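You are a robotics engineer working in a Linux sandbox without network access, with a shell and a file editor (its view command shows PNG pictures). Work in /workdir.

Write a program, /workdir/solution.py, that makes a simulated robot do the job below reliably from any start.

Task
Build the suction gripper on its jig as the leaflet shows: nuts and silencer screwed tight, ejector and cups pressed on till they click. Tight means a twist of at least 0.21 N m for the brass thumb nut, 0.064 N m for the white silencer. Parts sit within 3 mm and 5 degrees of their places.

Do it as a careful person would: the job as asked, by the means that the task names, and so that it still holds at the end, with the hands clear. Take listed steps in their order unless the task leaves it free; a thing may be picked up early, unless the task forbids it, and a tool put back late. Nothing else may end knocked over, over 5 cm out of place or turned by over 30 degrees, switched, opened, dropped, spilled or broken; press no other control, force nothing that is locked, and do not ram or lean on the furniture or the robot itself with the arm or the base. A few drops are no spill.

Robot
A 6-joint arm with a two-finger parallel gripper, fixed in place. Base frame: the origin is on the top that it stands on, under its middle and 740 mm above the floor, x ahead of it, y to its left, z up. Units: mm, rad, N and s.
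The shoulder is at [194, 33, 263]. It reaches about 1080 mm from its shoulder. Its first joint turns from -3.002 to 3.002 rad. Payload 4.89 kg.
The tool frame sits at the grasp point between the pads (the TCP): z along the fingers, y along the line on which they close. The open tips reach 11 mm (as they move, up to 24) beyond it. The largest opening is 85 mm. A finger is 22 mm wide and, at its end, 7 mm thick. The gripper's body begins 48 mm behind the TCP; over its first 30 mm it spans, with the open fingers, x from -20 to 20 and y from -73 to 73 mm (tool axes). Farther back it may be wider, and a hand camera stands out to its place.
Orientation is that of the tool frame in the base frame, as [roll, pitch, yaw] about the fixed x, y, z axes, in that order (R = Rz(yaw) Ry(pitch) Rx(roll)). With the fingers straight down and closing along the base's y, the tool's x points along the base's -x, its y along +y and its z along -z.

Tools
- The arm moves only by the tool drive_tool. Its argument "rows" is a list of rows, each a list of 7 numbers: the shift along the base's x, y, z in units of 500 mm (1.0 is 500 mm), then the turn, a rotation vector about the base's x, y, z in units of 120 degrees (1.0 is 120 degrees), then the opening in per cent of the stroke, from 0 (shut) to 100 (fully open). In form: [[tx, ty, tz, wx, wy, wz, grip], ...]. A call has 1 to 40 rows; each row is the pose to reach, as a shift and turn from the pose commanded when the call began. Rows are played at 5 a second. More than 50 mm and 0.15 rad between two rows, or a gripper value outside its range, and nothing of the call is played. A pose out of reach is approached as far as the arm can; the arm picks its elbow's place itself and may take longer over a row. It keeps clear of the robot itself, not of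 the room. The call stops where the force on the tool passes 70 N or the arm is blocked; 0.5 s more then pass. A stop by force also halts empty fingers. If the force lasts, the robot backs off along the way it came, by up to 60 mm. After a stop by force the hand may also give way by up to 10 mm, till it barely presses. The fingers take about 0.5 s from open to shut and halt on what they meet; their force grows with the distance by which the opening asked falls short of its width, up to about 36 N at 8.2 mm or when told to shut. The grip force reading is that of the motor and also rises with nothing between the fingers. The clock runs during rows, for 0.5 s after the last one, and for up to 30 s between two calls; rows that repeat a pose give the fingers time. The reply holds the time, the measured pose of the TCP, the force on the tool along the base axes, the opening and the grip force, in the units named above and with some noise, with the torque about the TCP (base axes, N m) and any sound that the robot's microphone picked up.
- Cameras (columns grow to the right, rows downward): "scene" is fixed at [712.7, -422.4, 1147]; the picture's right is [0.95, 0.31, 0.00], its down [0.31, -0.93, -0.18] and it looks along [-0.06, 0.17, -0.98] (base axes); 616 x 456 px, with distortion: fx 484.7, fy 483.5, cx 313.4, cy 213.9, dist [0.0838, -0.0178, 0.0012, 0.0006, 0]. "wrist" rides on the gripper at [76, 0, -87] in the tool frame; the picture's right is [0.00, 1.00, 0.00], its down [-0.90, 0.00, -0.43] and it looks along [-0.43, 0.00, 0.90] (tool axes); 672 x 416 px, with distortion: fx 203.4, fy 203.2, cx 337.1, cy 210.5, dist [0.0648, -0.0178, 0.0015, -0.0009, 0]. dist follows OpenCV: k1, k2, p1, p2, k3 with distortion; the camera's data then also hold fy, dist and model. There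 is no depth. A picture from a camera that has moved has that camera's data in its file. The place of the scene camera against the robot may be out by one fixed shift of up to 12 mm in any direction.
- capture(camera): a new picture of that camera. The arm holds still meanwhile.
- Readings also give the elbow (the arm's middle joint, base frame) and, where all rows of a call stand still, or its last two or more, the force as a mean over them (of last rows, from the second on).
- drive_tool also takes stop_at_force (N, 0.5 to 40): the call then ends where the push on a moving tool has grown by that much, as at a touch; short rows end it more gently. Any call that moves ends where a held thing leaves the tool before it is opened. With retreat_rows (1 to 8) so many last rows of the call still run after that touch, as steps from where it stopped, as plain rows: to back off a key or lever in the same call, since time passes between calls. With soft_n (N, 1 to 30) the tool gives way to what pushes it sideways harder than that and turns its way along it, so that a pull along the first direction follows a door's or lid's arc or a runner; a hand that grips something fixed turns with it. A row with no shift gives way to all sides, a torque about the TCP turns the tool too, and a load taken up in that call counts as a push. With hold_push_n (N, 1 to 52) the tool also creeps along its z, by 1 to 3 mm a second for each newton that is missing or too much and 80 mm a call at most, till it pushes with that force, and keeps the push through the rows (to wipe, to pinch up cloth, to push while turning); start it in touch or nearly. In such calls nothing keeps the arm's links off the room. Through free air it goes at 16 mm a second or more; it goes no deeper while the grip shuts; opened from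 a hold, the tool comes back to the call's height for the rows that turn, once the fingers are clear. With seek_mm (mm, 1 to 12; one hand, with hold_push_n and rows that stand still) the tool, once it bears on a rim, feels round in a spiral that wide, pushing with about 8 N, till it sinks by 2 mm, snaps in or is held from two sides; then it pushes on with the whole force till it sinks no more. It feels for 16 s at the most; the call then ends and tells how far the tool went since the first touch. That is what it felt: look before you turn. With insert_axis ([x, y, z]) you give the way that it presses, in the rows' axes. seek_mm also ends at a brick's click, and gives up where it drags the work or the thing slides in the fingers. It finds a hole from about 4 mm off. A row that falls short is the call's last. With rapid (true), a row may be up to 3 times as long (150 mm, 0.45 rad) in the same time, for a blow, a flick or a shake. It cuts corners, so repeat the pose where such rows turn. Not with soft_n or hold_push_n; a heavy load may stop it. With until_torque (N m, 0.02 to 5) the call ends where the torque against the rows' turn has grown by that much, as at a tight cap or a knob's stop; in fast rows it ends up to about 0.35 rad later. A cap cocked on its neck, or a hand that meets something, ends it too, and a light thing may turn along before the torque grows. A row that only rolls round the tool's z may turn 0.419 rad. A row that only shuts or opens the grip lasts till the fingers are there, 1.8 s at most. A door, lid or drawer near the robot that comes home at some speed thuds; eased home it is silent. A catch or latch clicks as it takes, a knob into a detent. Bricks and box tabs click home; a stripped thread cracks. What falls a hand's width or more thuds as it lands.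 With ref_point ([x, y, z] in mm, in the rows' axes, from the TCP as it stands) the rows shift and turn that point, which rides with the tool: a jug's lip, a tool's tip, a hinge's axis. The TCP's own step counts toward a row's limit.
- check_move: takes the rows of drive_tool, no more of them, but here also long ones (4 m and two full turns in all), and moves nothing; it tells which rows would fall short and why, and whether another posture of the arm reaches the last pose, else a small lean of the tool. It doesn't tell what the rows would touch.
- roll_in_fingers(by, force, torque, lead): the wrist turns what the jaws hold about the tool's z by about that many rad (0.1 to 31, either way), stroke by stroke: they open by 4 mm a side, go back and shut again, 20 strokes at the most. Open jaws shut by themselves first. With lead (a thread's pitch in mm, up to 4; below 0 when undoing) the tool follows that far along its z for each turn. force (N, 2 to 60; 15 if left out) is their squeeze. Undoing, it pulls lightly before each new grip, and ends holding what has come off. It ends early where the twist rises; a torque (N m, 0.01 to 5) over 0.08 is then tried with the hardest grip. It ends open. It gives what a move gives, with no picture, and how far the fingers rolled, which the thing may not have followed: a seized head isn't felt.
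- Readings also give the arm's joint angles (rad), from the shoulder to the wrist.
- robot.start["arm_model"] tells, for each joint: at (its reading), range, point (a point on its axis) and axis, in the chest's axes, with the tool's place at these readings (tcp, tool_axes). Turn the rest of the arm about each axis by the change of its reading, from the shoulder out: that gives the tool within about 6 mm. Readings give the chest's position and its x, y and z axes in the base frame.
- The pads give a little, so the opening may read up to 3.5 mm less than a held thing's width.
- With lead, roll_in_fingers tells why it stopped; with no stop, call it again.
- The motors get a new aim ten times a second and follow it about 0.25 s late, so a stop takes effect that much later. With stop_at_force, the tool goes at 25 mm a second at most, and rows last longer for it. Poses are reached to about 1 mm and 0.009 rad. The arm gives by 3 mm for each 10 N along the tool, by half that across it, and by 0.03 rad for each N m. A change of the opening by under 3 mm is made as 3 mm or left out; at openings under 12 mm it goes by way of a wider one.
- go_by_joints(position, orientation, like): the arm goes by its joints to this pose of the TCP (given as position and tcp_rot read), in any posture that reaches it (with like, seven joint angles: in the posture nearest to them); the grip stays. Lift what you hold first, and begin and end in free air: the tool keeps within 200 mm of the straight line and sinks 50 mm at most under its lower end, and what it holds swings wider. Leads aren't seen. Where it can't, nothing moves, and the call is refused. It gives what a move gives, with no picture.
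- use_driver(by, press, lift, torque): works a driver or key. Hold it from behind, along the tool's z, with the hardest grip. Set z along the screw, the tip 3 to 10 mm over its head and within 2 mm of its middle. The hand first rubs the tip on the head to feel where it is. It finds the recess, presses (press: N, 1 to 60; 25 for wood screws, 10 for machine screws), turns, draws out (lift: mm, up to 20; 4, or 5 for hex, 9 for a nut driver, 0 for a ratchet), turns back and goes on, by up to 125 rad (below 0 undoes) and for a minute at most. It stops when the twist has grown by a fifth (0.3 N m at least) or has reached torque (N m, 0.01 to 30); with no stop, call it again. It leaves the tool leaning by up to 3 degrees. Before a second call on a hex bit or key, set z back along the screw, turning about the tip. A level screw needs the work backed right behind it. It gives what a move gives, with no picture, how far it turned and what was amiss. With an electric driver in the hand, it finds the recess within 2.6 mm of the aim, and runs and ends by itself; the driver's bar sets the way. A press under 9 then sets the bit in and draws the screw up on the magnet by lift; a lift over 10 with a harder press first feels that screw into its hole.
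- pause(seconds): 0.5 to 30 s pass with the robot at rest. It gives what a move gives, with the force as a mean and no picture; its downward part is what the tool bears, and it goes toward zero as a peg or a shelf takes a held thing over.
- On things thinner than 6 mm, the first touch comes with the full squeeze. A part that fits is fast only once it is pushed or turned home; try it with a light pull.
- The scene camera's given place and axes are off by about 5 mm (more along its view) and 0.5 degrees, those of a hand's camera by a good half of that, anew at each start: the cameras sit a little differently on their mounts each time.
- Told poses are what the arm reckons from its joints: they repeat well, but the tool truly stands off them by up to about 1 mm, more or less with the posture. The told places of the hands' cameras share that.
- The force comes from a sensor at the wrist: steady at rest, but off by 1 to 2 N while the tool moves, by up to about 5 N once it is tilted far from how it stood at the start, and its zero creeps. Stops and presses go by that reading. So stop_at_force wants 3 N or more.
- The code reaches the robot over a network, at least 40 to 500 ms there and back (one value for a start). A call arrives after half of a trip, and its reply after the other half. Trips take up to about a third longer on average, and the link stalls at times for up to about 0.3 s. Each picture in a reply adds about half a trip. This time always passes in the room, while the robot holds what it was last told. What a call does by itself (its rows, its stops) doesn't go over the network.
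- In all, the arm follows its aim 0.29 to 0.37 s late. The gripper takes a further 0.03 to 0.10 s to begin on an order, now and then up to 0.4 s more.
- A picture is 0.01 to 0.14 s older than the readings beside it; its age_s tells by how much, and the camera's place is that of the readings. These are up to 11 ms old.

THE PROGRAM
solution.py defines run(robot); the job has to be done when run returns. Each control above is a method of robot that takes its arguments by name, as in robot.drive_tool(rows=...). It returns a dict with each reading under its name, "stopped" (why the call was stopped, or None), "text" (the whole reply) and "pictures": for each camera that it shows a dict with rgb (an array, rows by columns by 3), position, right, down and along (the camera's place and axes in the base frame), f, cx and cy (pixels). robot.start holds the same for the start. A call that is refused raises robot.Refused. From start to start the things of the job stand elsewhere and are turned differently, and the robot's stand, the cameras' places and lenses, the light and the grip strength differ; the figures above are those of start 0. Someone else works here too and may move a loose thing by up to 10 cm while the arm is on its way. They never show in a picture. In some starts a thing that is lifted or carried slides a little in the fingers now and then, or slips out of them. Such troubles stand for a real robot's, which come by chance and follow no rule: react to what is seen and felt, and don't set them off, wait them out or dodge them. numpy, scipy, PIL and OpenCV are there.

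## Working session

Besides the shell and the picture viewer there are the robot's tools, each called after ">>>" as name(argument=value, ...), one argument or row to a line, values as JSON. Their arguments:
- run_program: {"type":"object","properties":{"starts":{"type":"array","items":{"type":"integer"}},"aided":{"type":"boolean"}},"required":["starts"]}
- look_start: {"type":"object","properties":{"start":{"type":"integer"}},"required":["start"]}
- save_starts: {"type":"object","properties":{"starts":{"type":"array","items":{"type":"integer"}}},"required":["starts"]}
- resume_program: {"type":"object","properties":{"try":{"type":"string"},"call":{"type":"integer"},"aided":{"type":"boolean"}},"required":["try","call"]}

Start 0 reads:
clock: 0.0
position: [287.6, -361.1, 270.4]
tcp_rot: [-3.14, 0.001, -3.14]
force: [0.0, 0.0, 0.0]
torque: [0.0, 0.0, 0.0]
grip_width: 85.2
finger_force: 0.0
joint angles: [-1.328, -0.112, 0.0, 2.14, 2.032, 1.571, -1.33]
elbow: [54.9, 47.1, 685.1]
chest position: [0.1, 0.0, 262.9]
chest axes: [[1.0, 0.0, 0.0], [0.0, 1.0, 0.0], [0.0, 0.0, 1.0]]
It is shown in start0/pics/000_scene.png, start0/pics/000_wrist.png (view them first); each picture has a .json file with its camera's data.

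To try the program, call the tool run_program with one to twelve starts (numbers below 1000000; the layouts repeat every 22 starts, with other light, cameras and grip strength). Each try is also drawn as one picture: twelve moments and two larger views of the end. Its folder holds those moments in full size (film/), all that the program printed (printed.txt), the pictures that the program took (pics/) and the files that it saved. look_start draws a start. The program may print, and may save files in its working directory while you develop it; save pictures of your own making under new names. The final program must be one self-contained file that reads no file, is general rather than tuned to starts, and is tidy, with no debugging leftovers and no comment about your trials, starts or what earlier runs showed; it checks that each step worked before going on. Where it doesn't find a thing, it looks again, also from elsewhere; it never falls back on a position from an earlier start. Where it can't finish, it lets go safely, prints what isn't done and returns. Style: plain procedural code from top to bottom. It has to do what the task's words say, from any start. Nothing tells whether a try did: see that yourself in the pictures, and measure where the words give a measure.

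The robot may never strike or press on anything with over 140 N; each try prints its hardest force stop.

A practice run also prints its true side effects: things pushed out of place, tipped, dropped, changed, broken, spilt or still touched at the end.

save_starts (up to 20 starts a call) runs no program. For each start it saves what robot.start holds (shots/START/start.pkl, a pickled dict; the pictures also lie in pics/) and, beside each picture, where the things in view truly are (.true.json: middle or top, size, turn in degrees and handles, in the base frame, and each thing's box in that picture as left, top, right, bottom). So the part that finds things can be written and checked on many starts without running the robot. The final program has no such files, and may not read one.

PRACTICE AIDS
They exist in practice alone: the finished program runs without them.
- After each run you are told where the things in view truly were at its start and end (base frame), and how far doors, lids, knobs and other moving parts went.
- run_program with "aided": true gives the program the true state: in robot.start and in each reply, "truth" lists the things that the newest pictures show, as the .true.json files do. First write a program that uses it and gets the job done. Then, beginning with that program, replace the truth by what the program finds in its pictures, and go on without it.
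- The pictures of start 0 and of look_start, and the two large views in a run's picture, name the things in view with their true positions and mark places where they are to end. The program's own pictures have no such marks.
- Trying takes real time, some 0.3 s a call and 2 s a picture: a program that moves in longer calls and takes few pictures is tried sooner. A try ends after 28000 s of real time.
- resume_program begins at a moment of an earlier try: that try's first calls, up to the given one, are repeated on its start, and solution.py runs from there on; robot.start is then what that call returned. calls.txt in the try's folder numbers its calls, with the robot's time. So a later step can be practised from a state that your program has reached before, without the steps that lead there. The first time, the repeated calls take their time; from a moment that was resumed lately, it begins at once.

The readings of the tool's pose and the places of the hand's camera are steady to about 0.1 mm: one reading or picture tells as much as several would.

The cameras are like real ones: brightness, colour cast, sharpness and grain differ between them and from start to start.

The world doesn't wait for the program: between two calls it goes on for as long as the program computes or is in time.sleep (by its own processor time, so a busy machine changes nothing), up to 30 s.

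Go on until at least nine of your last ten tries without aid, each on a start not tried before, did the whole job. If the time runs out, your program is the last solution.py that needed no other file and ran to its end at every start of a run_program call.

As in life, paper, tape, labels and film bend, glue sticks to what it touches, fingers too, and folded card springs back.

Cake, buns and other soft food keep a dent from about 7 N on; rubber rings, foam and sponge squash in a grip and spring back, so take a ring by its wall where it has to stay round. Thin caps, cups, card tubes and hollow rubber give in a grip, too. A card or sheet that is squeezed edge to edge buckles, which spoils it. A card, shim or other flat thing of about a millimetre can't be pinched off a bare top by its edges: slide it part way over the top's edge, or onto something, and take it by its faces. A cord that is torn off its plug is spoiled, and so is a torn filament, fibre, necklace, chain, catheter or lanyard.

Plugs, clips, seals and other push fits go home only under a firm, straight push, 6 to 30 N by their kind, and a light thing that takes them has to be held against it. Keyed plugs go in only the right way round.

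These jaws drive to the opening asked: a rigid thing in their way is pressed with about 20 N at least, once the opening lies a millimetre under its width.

```bash
cd /workdir; ls -laR . | head -50; cat start0/pics/*.json; nproc; free -g; python3 -V; pip list 2>/dev/null
```

```text
.:
total 16
drwxr-xr-x  4 agent agent 4096 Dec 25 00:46 .
drwxr-xr-x 22 root  root  4096 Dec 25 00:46 ..
drwxr-xr-x  2 agent agent 4096 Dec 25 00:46 pics
drwxr-xr-x  3 agent agent 4096 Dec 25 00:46 start0

./pics:
total 8
drwxr-xr-x 2 agent agent 4096 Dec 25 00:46 .
drwxr-xr-x 4 agent agent 4096 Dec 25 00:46 ..

./start0:
total 12
drwxr-xr-x 3 agent agent 4096 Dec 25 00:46 .
drwxr-xr-x 4 agent agent 4096 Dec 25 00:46 ..
drwxr-xr-x 2 agent agent 4096 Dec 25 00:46 pics

./start0/pics:
total 764
drwxr-xr-x 2 agent agent   4096 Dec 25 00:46 .
drwxr-xr-x 3 agent agent   4096 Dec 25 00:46 ..
-rw-r--r-- 1 agent agent    274 Jan  1  1970 000_scene.json
-rw-r--r-- 1 agent agent 369003 Jan  1  1970 000_scene.png
-rw-r--r-- 1 agent agent    274 Jan  1  1970 000_wrist.json
-rw-r--r-- 1 agent agent 389688 Jan  1  1970 000_wrist.png
{"position": [712.7, -422.4, 1147.0], "right": [0.9491, 0.3148, 0.0], "down": [0.3097, -0.9337, -0.1795], "along": [-0.0565, 0.1703, -0.9838], "f": 484.7, "cx": 313.4, "cy": 213.9, "fy": 483.5, "dist": [0.0838, -0.0178, 0.0012, 0.0006, 0], "model": "radial", "age_s": 0.071}{"position": [211.1, -360.9, 357.5], "right": [-0.0033, 1.0, -0.0018], "down": [0.9018, 0.0038, 0.4321], "along": [0.4321, -0.0002, -0.9018], "f": 203.4, "cx": 337.1, "cy": 210.5, "fy": 203.2, "dist": [0.0648, -0.0178, 0.0015, -0.0009, 0], "model": "radial", "age_s": 0.088}2
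               total        used        free      shared  buff/cache   available
Mem:               3           0           3           0           0           3
Swap:              0           0           0
Python 3.13.15
```

View /workdir/start0/pics/000_scene.png

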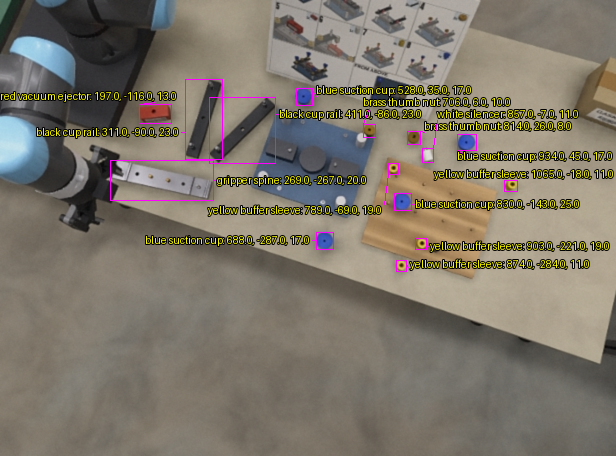

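View /workdir/start0/pics/000_wrist.png

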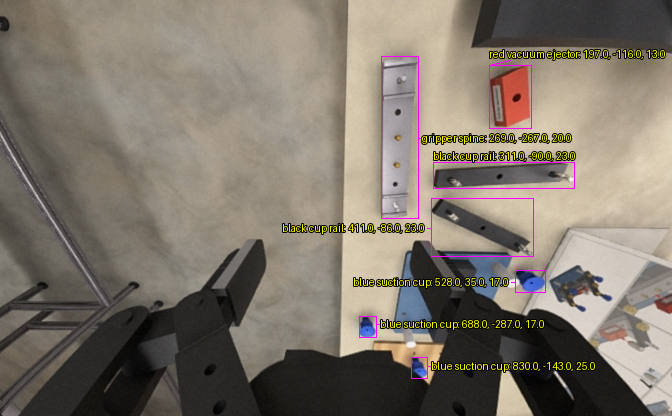

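>>> save_starts(
  starts=[0,1,2,3,4,5,6,7,8,9,10,11,12,13,14,15,16,17,18,19],
)

```text
shots/0: start.pkl, pics/000_scene.true.json, pics/000_wrist.true.json
shots/1: start.pkl, pics/000_scene.true.json, pics/000_wrist.true.json
shots/2: start.pkl, pics/000_scene.true.json, pics/000_wrist.true.json
shots/3: start.pkl, pics/000_scene.true.json, pics/000_wrist.true.json
shots/4: start.pkl, pics/000_scene.true.json, pics/000_wrist.true.json
shots/5: start.pkl, pics/000_scene.true.json, pics/000_wrist.true.json
shots/6: start.pkl, pics/000_scene.true.json, pics/000_wrist.true.json
shots/7: start.pkl, pics/000_scene.true.json, pics/000_wrist.true.json
shots/8: start.pkl, pics/000_scene.true.json, pics/000_wrist.true.json
shots/9: start.pkl, pics/000_scene.true.json, pics/000_wrist.true.json
shots/10: start.pkl, pics/000_scene.true.json, pics/000_wrist.true.json
shots/11: start.pkl, pics/000_scene.true.json, pics/000_wrist.true.json
shots/12: start.pkl, pics/000_scene.true.json, pics/000_wrist.true.json
shots/13: start.pkl, pics/000_scene.true.json, pics/000_wrist.true.json
shots/14: start.pkl, pics/000_scene.true.json, pics/000_wrist.true.json
shots/15: start.pkl, pics/000_scene.true.json, pics/000_wrist.true.json
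shots/16: start.pkl, pics/000_scene.true.json, pics/000_wrist.true.json
shots/17: start.pkl, pics/000_scene.true.json, pics/000_wrist.true.json
shots/18: start.pkl, pics/000_scene.true.json, pics/000_wrist.true.json
shots/19: start.pkl, pics/000_scene.true.json, pics/000_wrist.true.json
```

```bash
cd /workdir; ls -R shots | head -40; python3 -c "
import numpy, scipy, PIL, cv2; print(numpy.__version__, scipy.__version__, PIL.__version__, cv2.__version__)"; python3 -c "import matplotlib" ; which gcc g++ cc
```

```text
shots:
0
1
10
11
12
13
14
15
16
17
18
19
2
3
4
5
6
7
8
9

shots/0:
pics
start.pkl

shots/0/pics:
000_scene.json
000_scene.png
000_scene.true.json
000_wrist.json
000_wrist.png
000_wrist.true.json

shots/1:
pics
start.pkl

shots/1/pics:
000_scene.json
2.3.5 1.16.1 12.3.0 4.12.0Traceback (most recent call last):
  File "<string>", line 1, in <module>
    import matplotlib
ModuleNotFoundError: No module named 'matplotlib'
which: no gcc in (/usr/local/sbin:/usr/local/bin:/usr/sbin:/usr/bin:/sbin:/bin)
which: no g++ in (/usr/local/sbin:/usr/local/bin:/usr/sbin:/usr/bin:/sbin:/bin)
which: no cc in (/usr/local/sbin:/usr/local/bin:/usr/sbin:/usr/bin:/sbin:/bin)
```

```bash
cd /workdir; cat shots/0/pics/000_scene.true.json; echo; python3 -c "
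import pickle
s=pickle.load(open('shots/0/start.pkl','rb'))
for k,v in s.items():
    if k=='pictures':
        for c,p in v.items(): print(c,{a:(b if a!='rgb' else b.shape) for a,b in p.items()})
    else: print(k,v)
"
```

```text
{"time_s": 0.0, "things": [{"name": "gripper spine", "centre": [269.0, -267.0, 20.0], "size": [240.0, 44.0, 39.0], "yaw": 6.0, "tilt": 0, "foot_top_z": [0.0, 39.0], "box": [110, 160, 213, 200]}, {"name": "black cup rail", "centre": [411.0, -86.0, 23.0], "size": [30.0, 200.0, 46.0], "yaw": 155.0, "tilt": 0, "foot_top_z": [0.0, 46.0], "box": [209, 97, 275, 163]}, {"name": "yellow buffer sleeve", "centre": [903.0, -221.0, 19.0], "size": [21.0, 21.0, 22.0], "yaw": 70.0, "tilt": 0, "foot_top_z": [8.0, 30.0], "box": [415, 238, 426, 249]}, {"name": "yellow buffer sleeve", "centre": [1065.0, -18.0, 11.0], "size": [21.0, 21.0, 22.0], "yaw": 21.0, "tilt": 0, "foot_top_z": [0.0, 22.0], "box": [504, 180, 517, 191]}, {"name": "black cup rail", "centre": [311.0, -90.0, 23.0], "size": [30.0, 200.0, 46.0], "yaw": 4.0, "tilt": 0, "foot_top_z": [0.0, 46.0], "box": [185, 79, 222, 159]}, {"name": "yellow buffer sleeve", "centre": [789.0, -69.0, 19.0], "size": [21.0, 21.0, 22.0], "yaw": -149.0, "tilt": 0, "foot_top_z": [8.0, 30.0], "box": [388, 163, 398, 174]}, {"name": "yellow buffer sleeve", "centre": [874.0, -284.0, 11.0], "size": [21.0, 21.0, 22.0], "yaw": 61.0, "tilt": 0, "foot_top_z": [0.0, 22.0], "box": [396, 260, 406, 271]}, {"name": "brass thumb nut", "centre": [706.0, 6.0, 10.0], "size": [30.0, 30.0, 16.0], "yaw": -165.0, "tilt": 16, "foot_top_z": [-3.0, 23.0], "box": [363, 124, 375, 137]}, {"name": "blue suction cup", "centre": [528.0, 35.0, 17.0], "size": [40.0, 40.0, 34.0], "yaw": 173.0, "tilt": 0, "foot_top_z": [0.0, 34.0], "box": [296, 88, 312, 105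]}, {"name": "blue suction cup", "centre": [934.0, 45.0, 17.0], "size": [40.0, 40.0, 34.0], "yaw": 80.0, "tilt": 0, "foot_top_z": [0.0, 34.0], "box": [457, 134, 476, 150]}, {"name": "brass thumb nut", "centre": [814.0, 26.0, 8.0], "size": [30.0, 30.0, 16.0], "yaw": 91.0, "tilt": 0, "foot_top_z": [0.0, 16.0], "box": [407, 131, 420, 144]}, {"name": "blue suction cup", "centre": [830.0, -143.0, 25.0], "size": [40.0, 40.0, 34.0], "yaw": 153.0, "tilt": 0, "foot_top_z": [8.0, 42.0], "box": [394, 193, 411, 210]}, {"name": "blue suction cup", "centre": [688.0, -287.0, 17.0], "size": [40.0, 40.0, 34.0], "yaw": 25.0, "tilt": 0, "foot_top_z": [0.0, 34.0], "box": [316, 232, 333, 249]}, {"name": "red vacuum ejector", "centre": [197.0, -116.0, 13.0], "size": [68.0, 30.0, 26.0], "yaw": 25.0, "tilt": 0, "foot_top_z": [0.0, 26.0], "box": [139, 104, 171, 123]}, {"name": "white silencer", "centre": [857.0, -7.0, 11.0], "size": [22.0, 22.0, 34.0], "yaw": 122.0, "tilt": 90, "foot_top_z": [0.0, 22.0], "box": [422, 148, 433, 162]}]}
stopped None
text clock: 0.0
position: [287.6, -361.1, 270.4]
tcp_rot: [-3.14, 0.001, -3.14]
force: [0.0, 0.0, 0.0]
torque: [0.0, 0.0, 0.0]
grip_width: 85.2
finger_force: 0.0
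joint angles: [-1.328, -0.112, 0.0, 2.14, 2.032, 1.571, -1.33]
elbow: [54.9, 47.1, 685.1]
chest position: [0.1, 0.0, 262.9]
chest axes: [[1.0, 0.0, 0.0], [0.0, 1.0, 0.0], [0.0, 0.0, 1.0]]
clock 0.0
position [287.6, -361.1, 270.4]
tcp_rot [-3.14, 0.001, -3.14]
force [0.0, 0.0, 0.0]
torque [0.0, 0.0, 0.0]
grip_width 85.2
finger_force 0.0
joint angles [-1.328, -0.112, 0.0, 2.14, 2.032, 1.571, -1.33]
elbow [54.9, 47.1, 685.1]
chest position [0.1, 0.0, 262.9]
chest axes [[1.0, 0.0, 0.0], [0.0, 1.0, 0.0], [0.0, 0.0, 1.0]]
scene {'position': array([ 712.7, -422.4, 1147. ]), 'right': array([0.9491, 0.3148, 0.    ]), 'down': array([ 0.3097, -0.9337, -0.1795]), 'along': array([-0.0565,  0.1703, -0.9838]), 'f': 484.7, 'cx': 313.4, 'cy': 213.9, 'fy': 483.5, 'dist': array([ 0.0838, -0.0178,  0.0012,  0.0006,  0.    ]), 'model': 'radial', 'age_s': 0.071, 'rgb': (456, 616, 3)}
wrist {'position': array([ 211.1, -360.9,  357.5]), 'right': array([-0.0033,  1.    , -0.0018]), 'down': array([0.9018, 0.0038, 0.4321]), 'along': array([ 4.321e-01, -2.000e-04, -9.018e-01]), 'f': 203.4, 'cx': 337.1, 'cy': 210.5, 'fy': 203.2, 'dist': array([ 0.0648, -0.0178,  0.0015, -0.0009,  0.    ]), 'model': 'radial', 'age_s': 0.088, 'rgb': (416, 672, 3)}
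arm_model {'at': [-1.32785, -0.11135, 0.0, 2.13977, 2.03121, 1.57027, -1.32959], 'range': [[-2.96706, 2.96706], [-1.65806, 1.95477], [0.0, 0.0], [0.03491, 2.86234], [-1.15192, 4.76475], [-2.96706, 2.96706], [-3.05433, 3.05433]], 'point': [[60.0, 0.0, 0.0], [193.9, 33.2, 0.0], [193.9, 33.2, 0.0], [55.4, 47.5, 422.4], [140.0, -293.8, 249.2], [263.3, -263.3, 249.2], [287.4, -360.6, 149.5]], 'axis': [[0.0, 0.0, 1.0], [0.9707, 0.2405, 0.0], [0.0, 0.0, 0.0], [0.9707, 0.2405, 0.0], [-0.9707, -0.2405, 0.0], [-0.2405, 0.9706, -0.0027], [0.0011, -0.0025, -1.0]], 'slides': [False, False, False, False, False, False, False], 'tcp': [287.6, -361.0, 7.4], 'tool_axes': [[-1.0, -0.0017, -0.0011], [-0.0017, 1.0, -0.0025], [0.0011, -0.0025, -1.0]]}
```

>>> save_starts(
  starts=[20,21,22,23,24,25,26,27,28,29,30,31,32,33,34,35,36,37,38,39],
)

```text
shots/20: start.pkl, pics/000_scene.true.json, pics/000_wrist.true.json
shots/21: start.pkl, pics/000_scene.true.json, pics/000_wrist.true.json
shots/22: start.pkl, pics/000_scene.true.json, pics/000_wrist.true.json
shots/23: start.pkl, pics/000_scene.true.json, pics/000_wrist.true.json
shots/24: start.pkl, pics/000_scene.true.json, pics/000_wrist.true.json
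shots/25: start.pkl, pics/000_scene.true.json, pics/000_wrist.true.json
shots/26: start.pkl, pics/000_scene.true.json, pics/000_wrist.true.json
shots/27: start.pkl, pics/000_scene.true.json, pics/000_wrist.true.json
shots/28: start.pkl, pics/000_scene.true.json, pics/000_wrist.true.json
shots/29: start.pkl, pics/000_scene.true.json, pics/000_wrist.true.json
shots/30: start.pkl, pics/000_scene.true.json, pics/000_wrist.true.json
shots/31: start.pkl, pics/000_scene.true.json, pics/000_wrist.true.json
shots/32: start.pkl, pics/000_scene.true.json, pics/000_wrist.true.json
shots/33: start.pkl, pics/000_scene.true.json, pics/000_wrist.true.json
shots/34: start.pkl, pics/000_scene.true.json, pics/000_wrist.true.json
shots/35: start.pkl, pics/000_scene.true.json, pics/000_wrist.true.json
shots/36: start.pkl, pics/000_scene.true.json, pics/000_wrist.true.json
shots/37: start.pkl, pics/000_scene.true.json, pics/000_wrist.true.json
shots/38: start.pkl, pics/000_scene.true.json, pics/000_wrist.true.json
shots/39: start.pkl, pics/000_scene.true.json, pics/000_wrist.true.json
```

```bash
cd /workdir; mkdir -p v; cat > mont.py <<'E'
import cv2, numpy as np, sys
def mont(files, cols, out, scale=1.0, labels=None):
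    ims=[cv2.imread(f) if isinstance(f,str) else f for f in files]
    h=max(i.shape[0] for i in ims); w=max(i.shape[1] for i in ims)
    rows=(len(ims)+cols-1)//cols
    M=np.zeros((rows*h,cols*w,3),np.uint8)
    for k,i in enumerate(ims):
        i=i.copy()
        if labels: cv2.putText(i,str(labels[k]),(5,20),0,0.6,(0,255,255),2)
        M[k//cols*h:k//cols*h+i.shape[0],k%cols*w:k%cols*w+i.shape[1]]=i
    if scale!=1: M=cv2.resize(M,None,fx=scale,fy=scale,interpolation=cv2.INTER_CUBIC if scale>1 else cv2.INTER_AREA)
    cv2.imwrite(out,M)
E
python3 -c "
from mont import *
for j in range(4):
    r=list(range(j*6,j*6+6))
    mont([f'shots/{i}/pics/000_scene.png' for i in r],3,f'v/m{j}.png',labels=r)
"
```

```text
(no output)
```

View /workdir/v/m0.png

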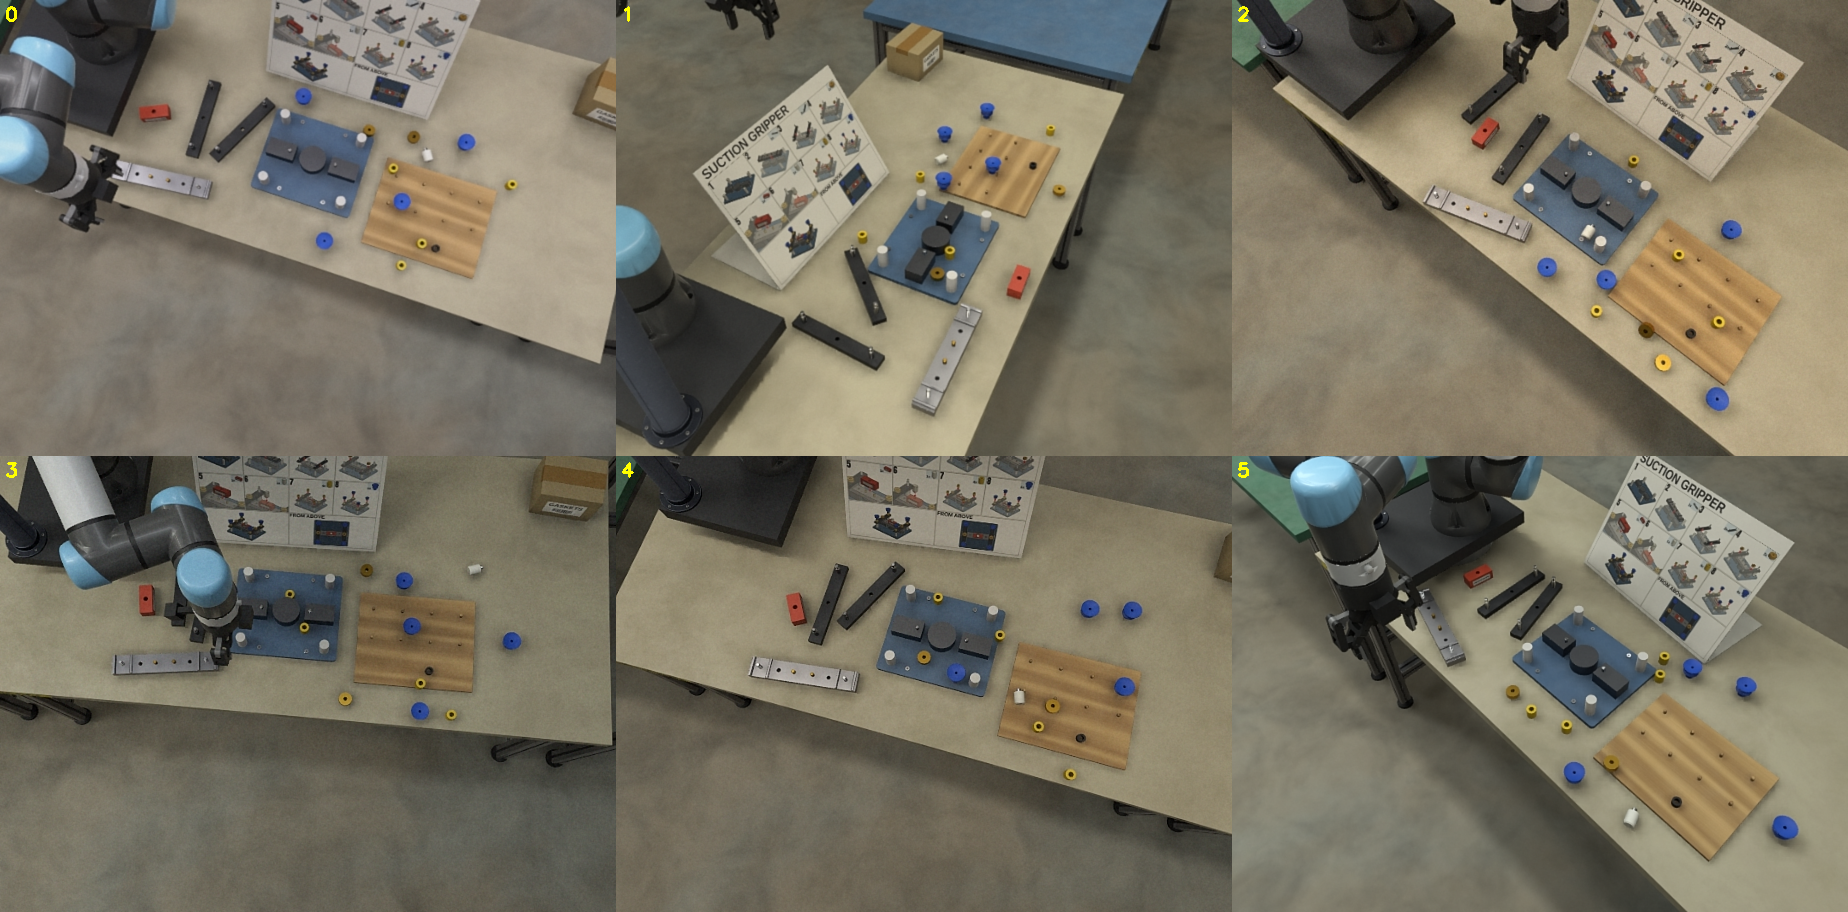

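View /workdir/v/m1.png

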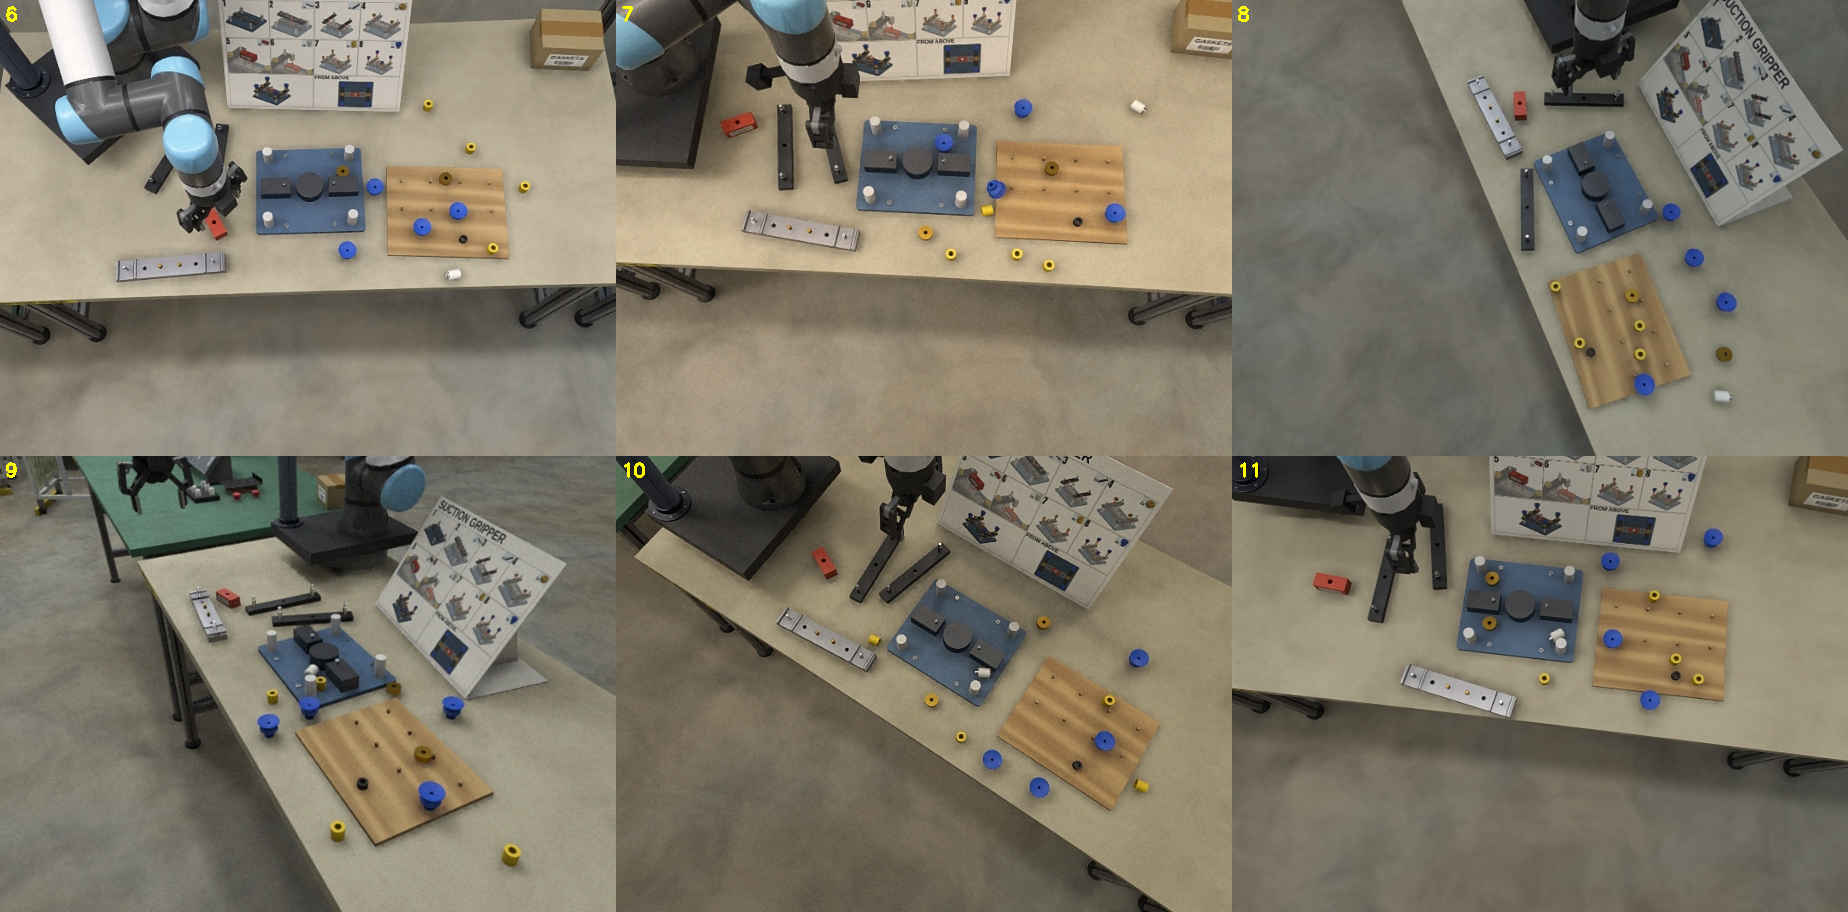

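View /workdir/v/m2.png

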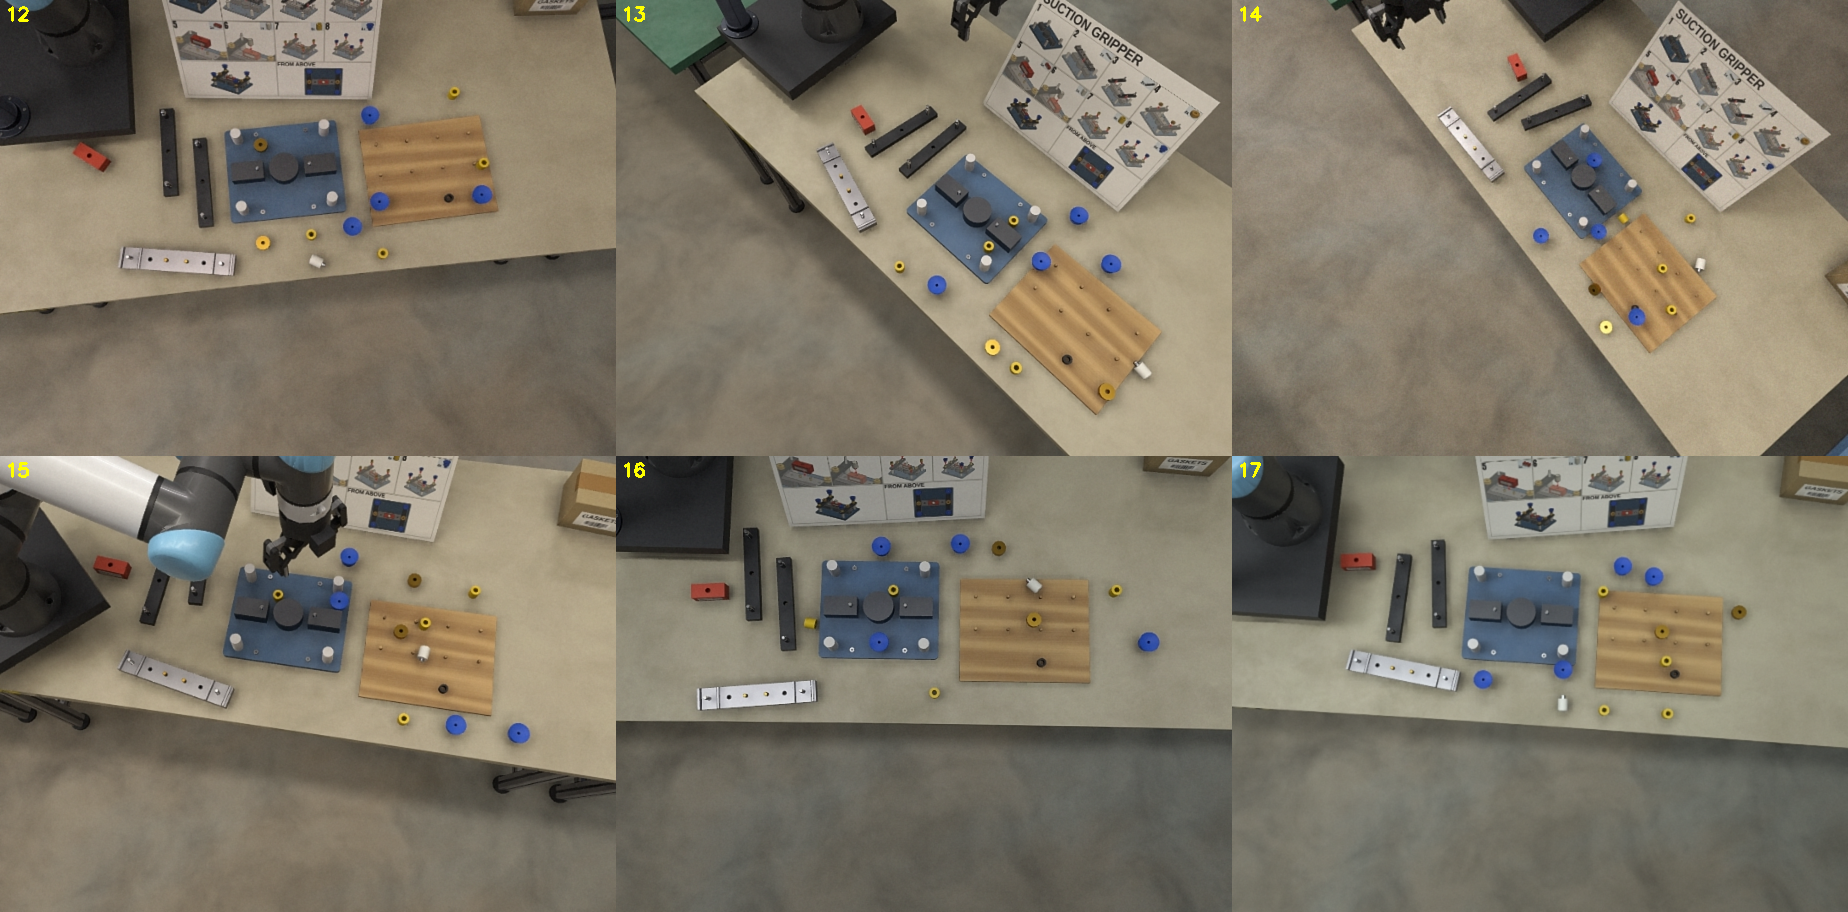

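View /workdir/v/m3.png

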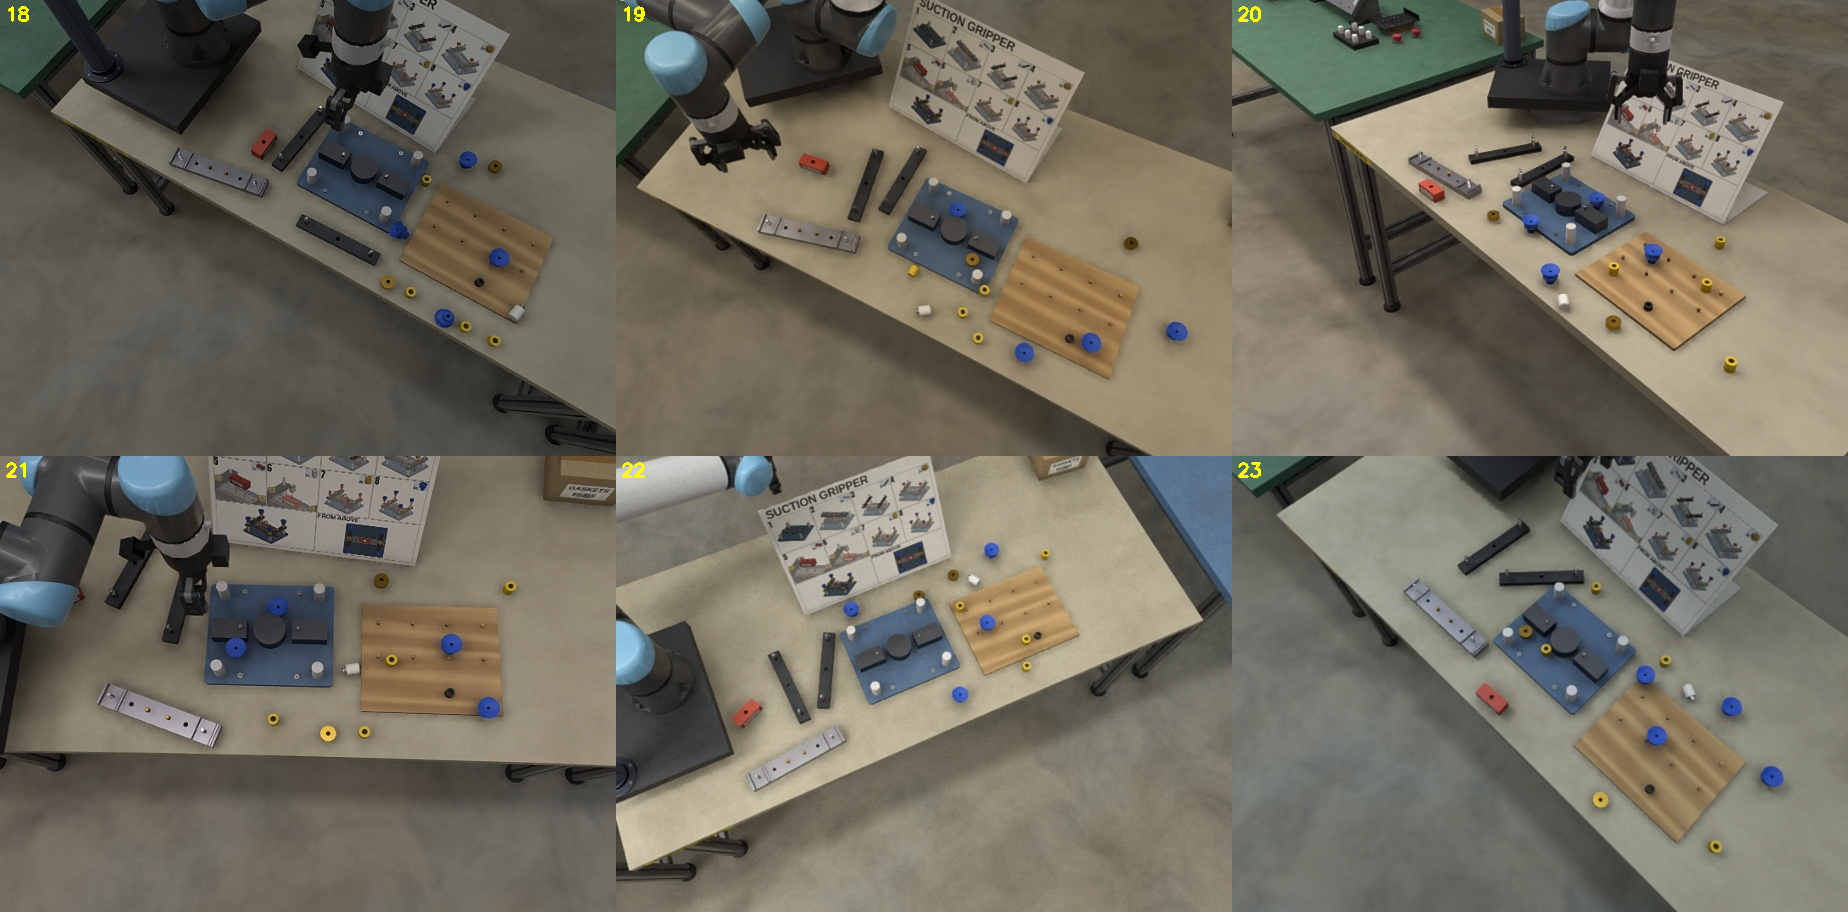

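```bash
cd /workdir; cat > tab.py <<'E'
import json,pickle,numpy as np
for s in range(22):
    T={}
    for ss in (s,s+22):
        for c in ('scene','wrist'):
            try: d=json.load(open(f'shots/{ss}/pics/000_{c}.true.json'))
            except: continue
            if ss==s:
              for t in d['things']: T[(t['name'],tuple(t['centre']))]=t
    st=pickle.load(open(f'shots/{s}/start.pkl','rb'))
    print('==',s,len(T),st['position'],st['tcp_rot'],st['arm_model']['point'][0], st['arm_model']['point'][1], st['chest position'])
    line=[]
    for k in sorted(T):
        t=T[k]
        nm=t['name'].split()[-1]
        line.append(f"{nm}({t['centre'][0]:.0f},{t['centre'][1]:.0f},{t['centre'][2]:.0f}"+(f" y{t['yaw']:.0f}" if nm in('spine','rail','ejector','silencer') else '')+(f" T{t['tilt']}" if t['tilt'] else '')+')')
    print(' '.join(line))
E
python3 tab.py
```

```text
== 0 15 [287.6, -361.1, 270.4] [-3.14, 0.001, -3.14] [60.0, 0.0, 0.0] [193.9, 33.2, 0.0] [0.1, 0.0, 262.9]
rail(311,-90,23 y4) rail(411,-86,23 y155) cup(528,35,17) cup(688,-287,17) cup(830,-143,25) cup(934,45,17) nut(706,6,10 T16) nut(814,26,8) spine(269,-267,20 y6) ejector(197,-116,13 y25) silencer(857,-7,11 y122 T90) sleeve(789,-69,19) sleeve(874,-284,11) sleeve(903,-221,19) sleeve(1065,-18,11)
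== 1 16 [621.4, 136.7, 352.9] [3.141, 0.002, -3.141] [60.0, 0.0, 0.0] [59.4, 138.0, 0.0] [-0.0, 0.0, 262.9]
rail(198,-290,23 y-5) rail(339,-270,23 y-43) cup(678,-299,25) cup(780,-385,25) cup(849,-225,17) cup(989,-287,17) nut(419,-401,18) nut(784,-554,8) spine(258,-500,20 y-179) leaflet(472,-41,133) ejector(479,-561,13 y3) silencer(768,-253,11 y-29 T90) sleeve(451,-203,11) sleeve(483,-402,21) sleeve(685,-234,11) sleeve(993,-466,11)
== 2 16 [485.0, 29.1, 297.0] [3.14, 0.0, -3.14] [60.0, 0.0, 0.0] [94.5, 133.6, 0.0] [-0.2, -0.2, 262.9]
rail(319,70,23 y-3) rail(463,-5,23 y7) cup(690,-195,17) cup(799,-141,17) cup(937,109,17) cup(1086,-194,17) nut(919,-167,12 T47) nut(977,-200,8) spine(493,-191,20 y-163) leaflet(639,298,133) ejector(376,-30,13 y96) silencer(708,-76,21 y96 T90) sleeve(684,123,11) sleeve(821,-201,11) sleeve(883,-4,19) sleeve(1017,-71,19)
== 3 15 [416.5, -400.8, 290.1] [-3.142, 0.0, -3.14] [60.0, 0.0, 0.0] [182.8, 63.0, 0.0] [-0.0, 0.0, 263.0]
rail(246,-212,23 y2) rail(304,-247,23 y-3) cup(768,-161,17) cup(791,-274,25) cup(820,-469,17) cup(1019,-287,17) nut(653,-453,8) nut(680,-135,8) spine(236,-405,20 y8) ejector(171,-258,13 y100) silencer(937,-110,11 y-71 T90) sleeve(504,-219,21) sleeve(546,-296,21) sleeve(819,-404,19) sleeve(892,-468,11)
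== 4 16 [608.5, 18.7, 355.4] [-3.141, 0.0, 3.14] [60.0, 0.0, 0.0] [89.1, 134.9, 0.0] [0.1, -0.1, 263.0]
rail(275,-295,23 y0) rail(364,-248,23 y154) cup(603,-386,27) cup(852,-160,17) cup(941,-139,17) cup(953,-320,25) nut(525,-366,18) nut(820,-397,16) spine(278,-471,20 y7) leaflet(458,5,133) ejector(210,-330,13 y120) silencer(747,-394,19 y17 T90) sleeve(517,-221,21) sleeve(674,-273,21) sleeve(800,-450,19) sleeve(884,-527,11)
== 5 15 [419.3, -408.7, 275.1] [-3.141, 0.0, -3.14] [60.0, 0.0, 0.0] [182.9, 62.7, 0.0] [-0.1, -0.1, 262.9]
rail(273,-26,23 y1) rail(355,-18,23 y16) cup(725,-269,17) cup(727,90,17) cup(832,130,17) cup(1045,-79,17) nut(498,-223,8) nut(757,-200,16) spine(232,-224,20 y-16) ejector(173,-51,13 y-97) silencer(851,-249,11 y109 T90) sleeve(562,-228,11) sleeve(639,-202,11) sleeve(664,79,11) sleeve(688,33,11)
== 6 15 [511.0, -122.8, 263.8] [3.142, 0.0, 3.141] [60.0, 0.0, 0.0] [132.9, 117.2, 0.0] [0.1, -0.0, 263.0]
rail(239,-61,23 y-163) rail(328,0,23 y38) cup(648,201,17) cup(704,44,17) cup(790,197,25) cup(825,282,25) nut(566,181,18) nut(752,332,16) spine(440,-247,20 y48) ejector(439,-111,13 y-17) silencer(908,166,11 y-125 T90) sleeve(596,457,11) sleeve(744,436,11) sleeve(896,441,11) sleeve(934,270,19)
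== 7 15 [480.4, -229.3, 357.9] [-3.14, 0.0, 3.141] [60.0, 0.0, 0.0] [157.2, 97.9, 0.0] [0.1, 0.1, 262.9]
rail(308,-128,23 y8) rail(406,-109,23 y-161) cup(654,-116,27) cup(764,-207,24 T152) cup(823,-19,17) cup(1008,-255,25) nut(626,-311,8) nut(886,-155,16) spine(366,-319,20 y-7) ejector(204,-85,13 y25) silencer(1079,4,11 y58 T90) sleeve(680,-354,11) sleeve(752,-254,10 T90) sleeve(814,-347,11) sleeve(878,-367,11)
== 8 16 [408.1, -254.3, 309.0] [-3.141, 0.0, 3.14] [60.0, 0.0, 0.0] [172.0, 80.6, 0.0] [-0.1, -0.1, 262.9]
rail(265,-179,23 y-25) rail(481,-424,23 y-112) cup(627,-132,17) cup(740,-138,17) cup(850,-126,17) cup(926,-360,25) nut(760,-297,16) nut(940,-178,8) spine(221,-404,20 y2) leaflet(487,58,133) ejector(221,-334,13 y160) silencer(1007,-224,11 y62 T90) sleeve(678,-440,19) sleeve(805,-442,19) sleeve(822,-314,19) sleeve(873,-339,19)
== 9 15 [173.5, -584.0, 285.7] [3.142, -0.001, 3.14] [60.0, 0.0, 0.0] [197.9, -4.9, 0.0] [0.1, 0.2, 263.1]
rail(208,-323,23 y-2) rail(314,-293,23 y-19) cup(639,-464,17) cup(651,-552,17) cup(758,-226,17) cup(920,-400,25) nut(646,-279,8) nut(832,-347,16) spine(179,-518,20 y-6) ejector(127,-446,13 y14) silencer(532,-405,21 y126 T90) sleeve(564,-508,11) sleeve(580,-410,21) sleeve(899,-549,11) sleeve(1039,-354,11)
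== 10 16 [462.2, -15.3, 323.6] [-3.14, 0.002, -3.141] [60.0, 0.0, 0.0] [110.9, 128.3, 0.0] [0.0, -0.0, 263.3]
rail(338,-5,23 y5) rail(425,31,23 y-14) cup(806,-250,17) cup(913,-245,17) cup(956,114,17) cup(978,-91,25) nut(629,-209,8) nut(743,84,8) spine(351,-221,20 y4) leaflet(604,268,133) ejector(235,-69,13 y-26) silencer(690,-98,21 y-150 T90) sleeve(444,-163,10 T90) sleeve(726,-243,11) sleeve(948,-4,19) sleeve(1085,-124,10 T90)
== 11 16 [343.1, -371.8, 309.4] [-3.14, 0.0, -3.14] [60.0, 0.0, 0.0] [189.1, 48.7, 0.0] [-0.1, -0.1, 263.0]
rail(200,-324,23 y-2) rail(299,-235,23 y-168) cup(680,-237,17) cup(700,-413,25) cup(787,-531,17) cup(894,-157,17) nut(431,-303,18) nut(440,-405,18) spine(395,-554,20 y169) leaflet(621,-93,133) ejector(92,-354,13 y-4) silencer(582,-415,21 y-144 T90) sleeve(569,-509,11) sleeve(780,-303,19) sleeve(834,-437,19) sleeve(882,-475,19)
== 12 16 [501.1, 64.8, 350.8] [3.142, 0.0, 3.142] [60.0, 0.0, 0.0] [81.9, 136.2, 0.0] [-0.0, 0.0, 263.1]
rail(201,-241,23 y0) rail(271,-317,23 y0) cup(581,-453,17) cup(644,-407,25) cup(649,-210,17) cup(858,-415,25) nut(390,-465,8) nut(404,-251,18) spine(208,-485,20 y-10) leaflet(463,-44,133) ejector(38,-238,13 y-38) silencer(501,-518,11 y-32 T90) sleeve(493,-459,11) sleeve(639,-515,11) sleeve(843,-173,11) sleeve(877,-344,19)
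== 13 16 [429.2, 108.7, 274.1] [-3.141, 0.0, -3.142] [60.0, 0.0, 0.0] [69.6, 137.7, 0.0] [0.0, -0.2, 263.0]
rail(366,-70,23 y171) rail(456,-51,23 y-2) cup(703,-295,17) cup(818,39,17) cup(826,-105,25) cup(934,-4,17) nut(869,-306,8) nut(1077,-216,16) spine(381,-267,20 y-17) leaflet(666,221,133) ejector(277,-115,13 y-14) silencer(1101,-132,12 y80 T94) sleeve(614,-319,11) sleeve(723,-154,21) sleeve(723,-70,21) sleeve(928,-304,11)
== 14 15 [146.0, -512.5, 357.1] [3.141, 0.0, 3.141] [60.0, 0.0, 0.0] [197.4, -13.1, 0.0] [0.1, -0.1, 263.0]
rail(207,-347,23 y-2) rail(306,-295,23 y-15) cup(484,-311,27) cup(555,-543,17) cup(637,-422,17) cup(852,-484,25) nut(743,-518,12 T46) nut(828,-555,8) spine(238,-536,20 y1) ejector(134,-299,13 y-13) silencer(859,-272,11 y-54 T90) sleeve(649,-344,10 T90) sleeve(754,-211,11) sleeve(805,-355,19) sleeve(892,-405,19)
== 15 16 [386.3, 446.6, 287.7] [-3.141, -0.002, -3.141] [60.0, 0.0, 0.0] [-28.4, 106.0, 0.0] [-0.1, 0.2, 262.9]
rail(125,241,23 y42) rail(139,339,23 y49) cup(330,603,17) cup(404,518,27) cup(750,544,17) cup(834,632,17) nut(453,689,8) nut(530,587,16) spine(334,150,20 y34) leaflet(185,714,133) ejector(40,177,13 y41) silencer(598,592,19 y35 T90) sleeve(311,425,21) sleeve(547,638,19) sleeve(552,775,11) sleeve(679,473,11)
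== 16 16 [621.5, 138.2, 353.4] [-3.141, 0.002, -3.14] [60.0, 0.0, 0.0] [59.0, 138.0, 0.0] [0.0, 0.0, 263.1]
rail(179,-237,23 y5) rail(253,-301,23 y-175) cup(452,-179,17) cup(454,-386,27) cup(618,-172,17) cup(1002,-377,17) nut(701,-174,8) nut(773,-331,16) spine(204,-496,20 y5) leaflet(456,-21,133) ejector(96,-280,13 y4) silencer(772,-255,19 y-133 T90) sleeve(306,-342,10 T90) sleeve(480,-273,21) sleeve(568,-487,11) sleeve(944,-266,11)
== 17 16 [454.6, 211.2, 341.2] [3.141, 0.002, 3.142] [60.0, 0.0, 0.0] [34.3, 135.6, 0.0] [-0.1, 0.0, 262.9]
rail(276,-138,23 y-2) rail(361,-100,23 y6) cup(480,-311,17) cup(648,-279,17) cup(764,-40,17) cup(833,-60,17) nut(857,-180,16) nut(1023,-124,8) spine(305,-301,20 y-8) leaflet(656,136,133) ejector(181,-65,13 y6) silencer(653,-349,11 y92 T90) sleeve(725,-99,19) sleeve(741,-359,11) sleeve(867,-245,19) sleeve(875,-357,11)
== 18 16 [513.3, -106.7, 319.6] [-3.141, 0.0, -3.142] [60.0, 0.0, 0.0] [128.9, 119.6, 0.0] [-0.0, 0.1, 263.0]
rail(375,-53,23 y-6) rail(579,-237,23 y92) cup(695,-153,17 T54) cup(749,82,17) cup(858,-275,17 T180) cup(900,-108,25) nut(720,-269,8) nut(812,107,8) spine(253,-233,20 y9) leaflet(478,194,133) ejector(307,-116,13 y-91) silencer(979,-190,19 y-15 T90) sleeve(688,-7,11) sleeve(772,-265,11) sleeve(899,-272,11) sleeve(961,-268,11)
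== 19 15 [428.8, -200.7, 264.0] [-3.141, 0.0, 3.141] [60.0, 0.0, 0.0] [161.2, 93.8, 0.0] [0.0, -0.1, 263.0]
rail(417,6,23 y57) rail(432,97,23 y-135) cup(566,194,27) cup(915,219,17) cup(938,358,25) cup(969,540,17) nut(688,187,18) nut(760,552,8) spine(502,-158,20 y59) ejector(324,-104,13 y52) silencer(762,44,11 y-101 T90) sleeve(669,51,10 T90) sleeve(764,187,21) sleeve(794,126,11) sleeve(856,139,11)
== 20 16 [602.4, 172.9, 296.7] [-3.142, 0.0, 3.14] [60.0, 0.0, 0.0] [50.2, 137.7, 0.0] [0.1, 0.1, 263.2]
rail(291,-152,23 y24) rail(368,-44,23 y-133) cup(529,96,27) cup(616,-53,17) cup(711,216,25) cup(782,1,17) nut(577,-146,8) nut(899,130,8) spine(412,-296,20 y51) leaflet(352,299,133) ejector(490,-310,13 y47) silencer(848,32,11 y-80 T90) sleeve(641,369,11) sleeve(756,133,19) sleeve(791,319,19) sleeve(985,336,11)
== 21 16 [512.3, 40.9, 259.4] [3.141, 0.0, 3.141] [60.0, 0.0, 0.0] [88.6, 135.0, 0.0] [-0.1, 0.0, 263.1]
rail(319,185,23 y-22) rail(418,117,23 y-9) cup(538,-1,27) cup(615,86,27) cup(951,18,25) cup(1014,-106,25) nut(718,-158,8) nut(820,159,8) spine(396,-129,20 y161) leaflet(692,315,133) ejector(186,106,13 y29) silencer(760,-30,11 y-170 T90) sleeve(614,-134,11) sleeve(786,-154,11) sleeve(838,-14,19) sleeve(1076,147,11)
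```

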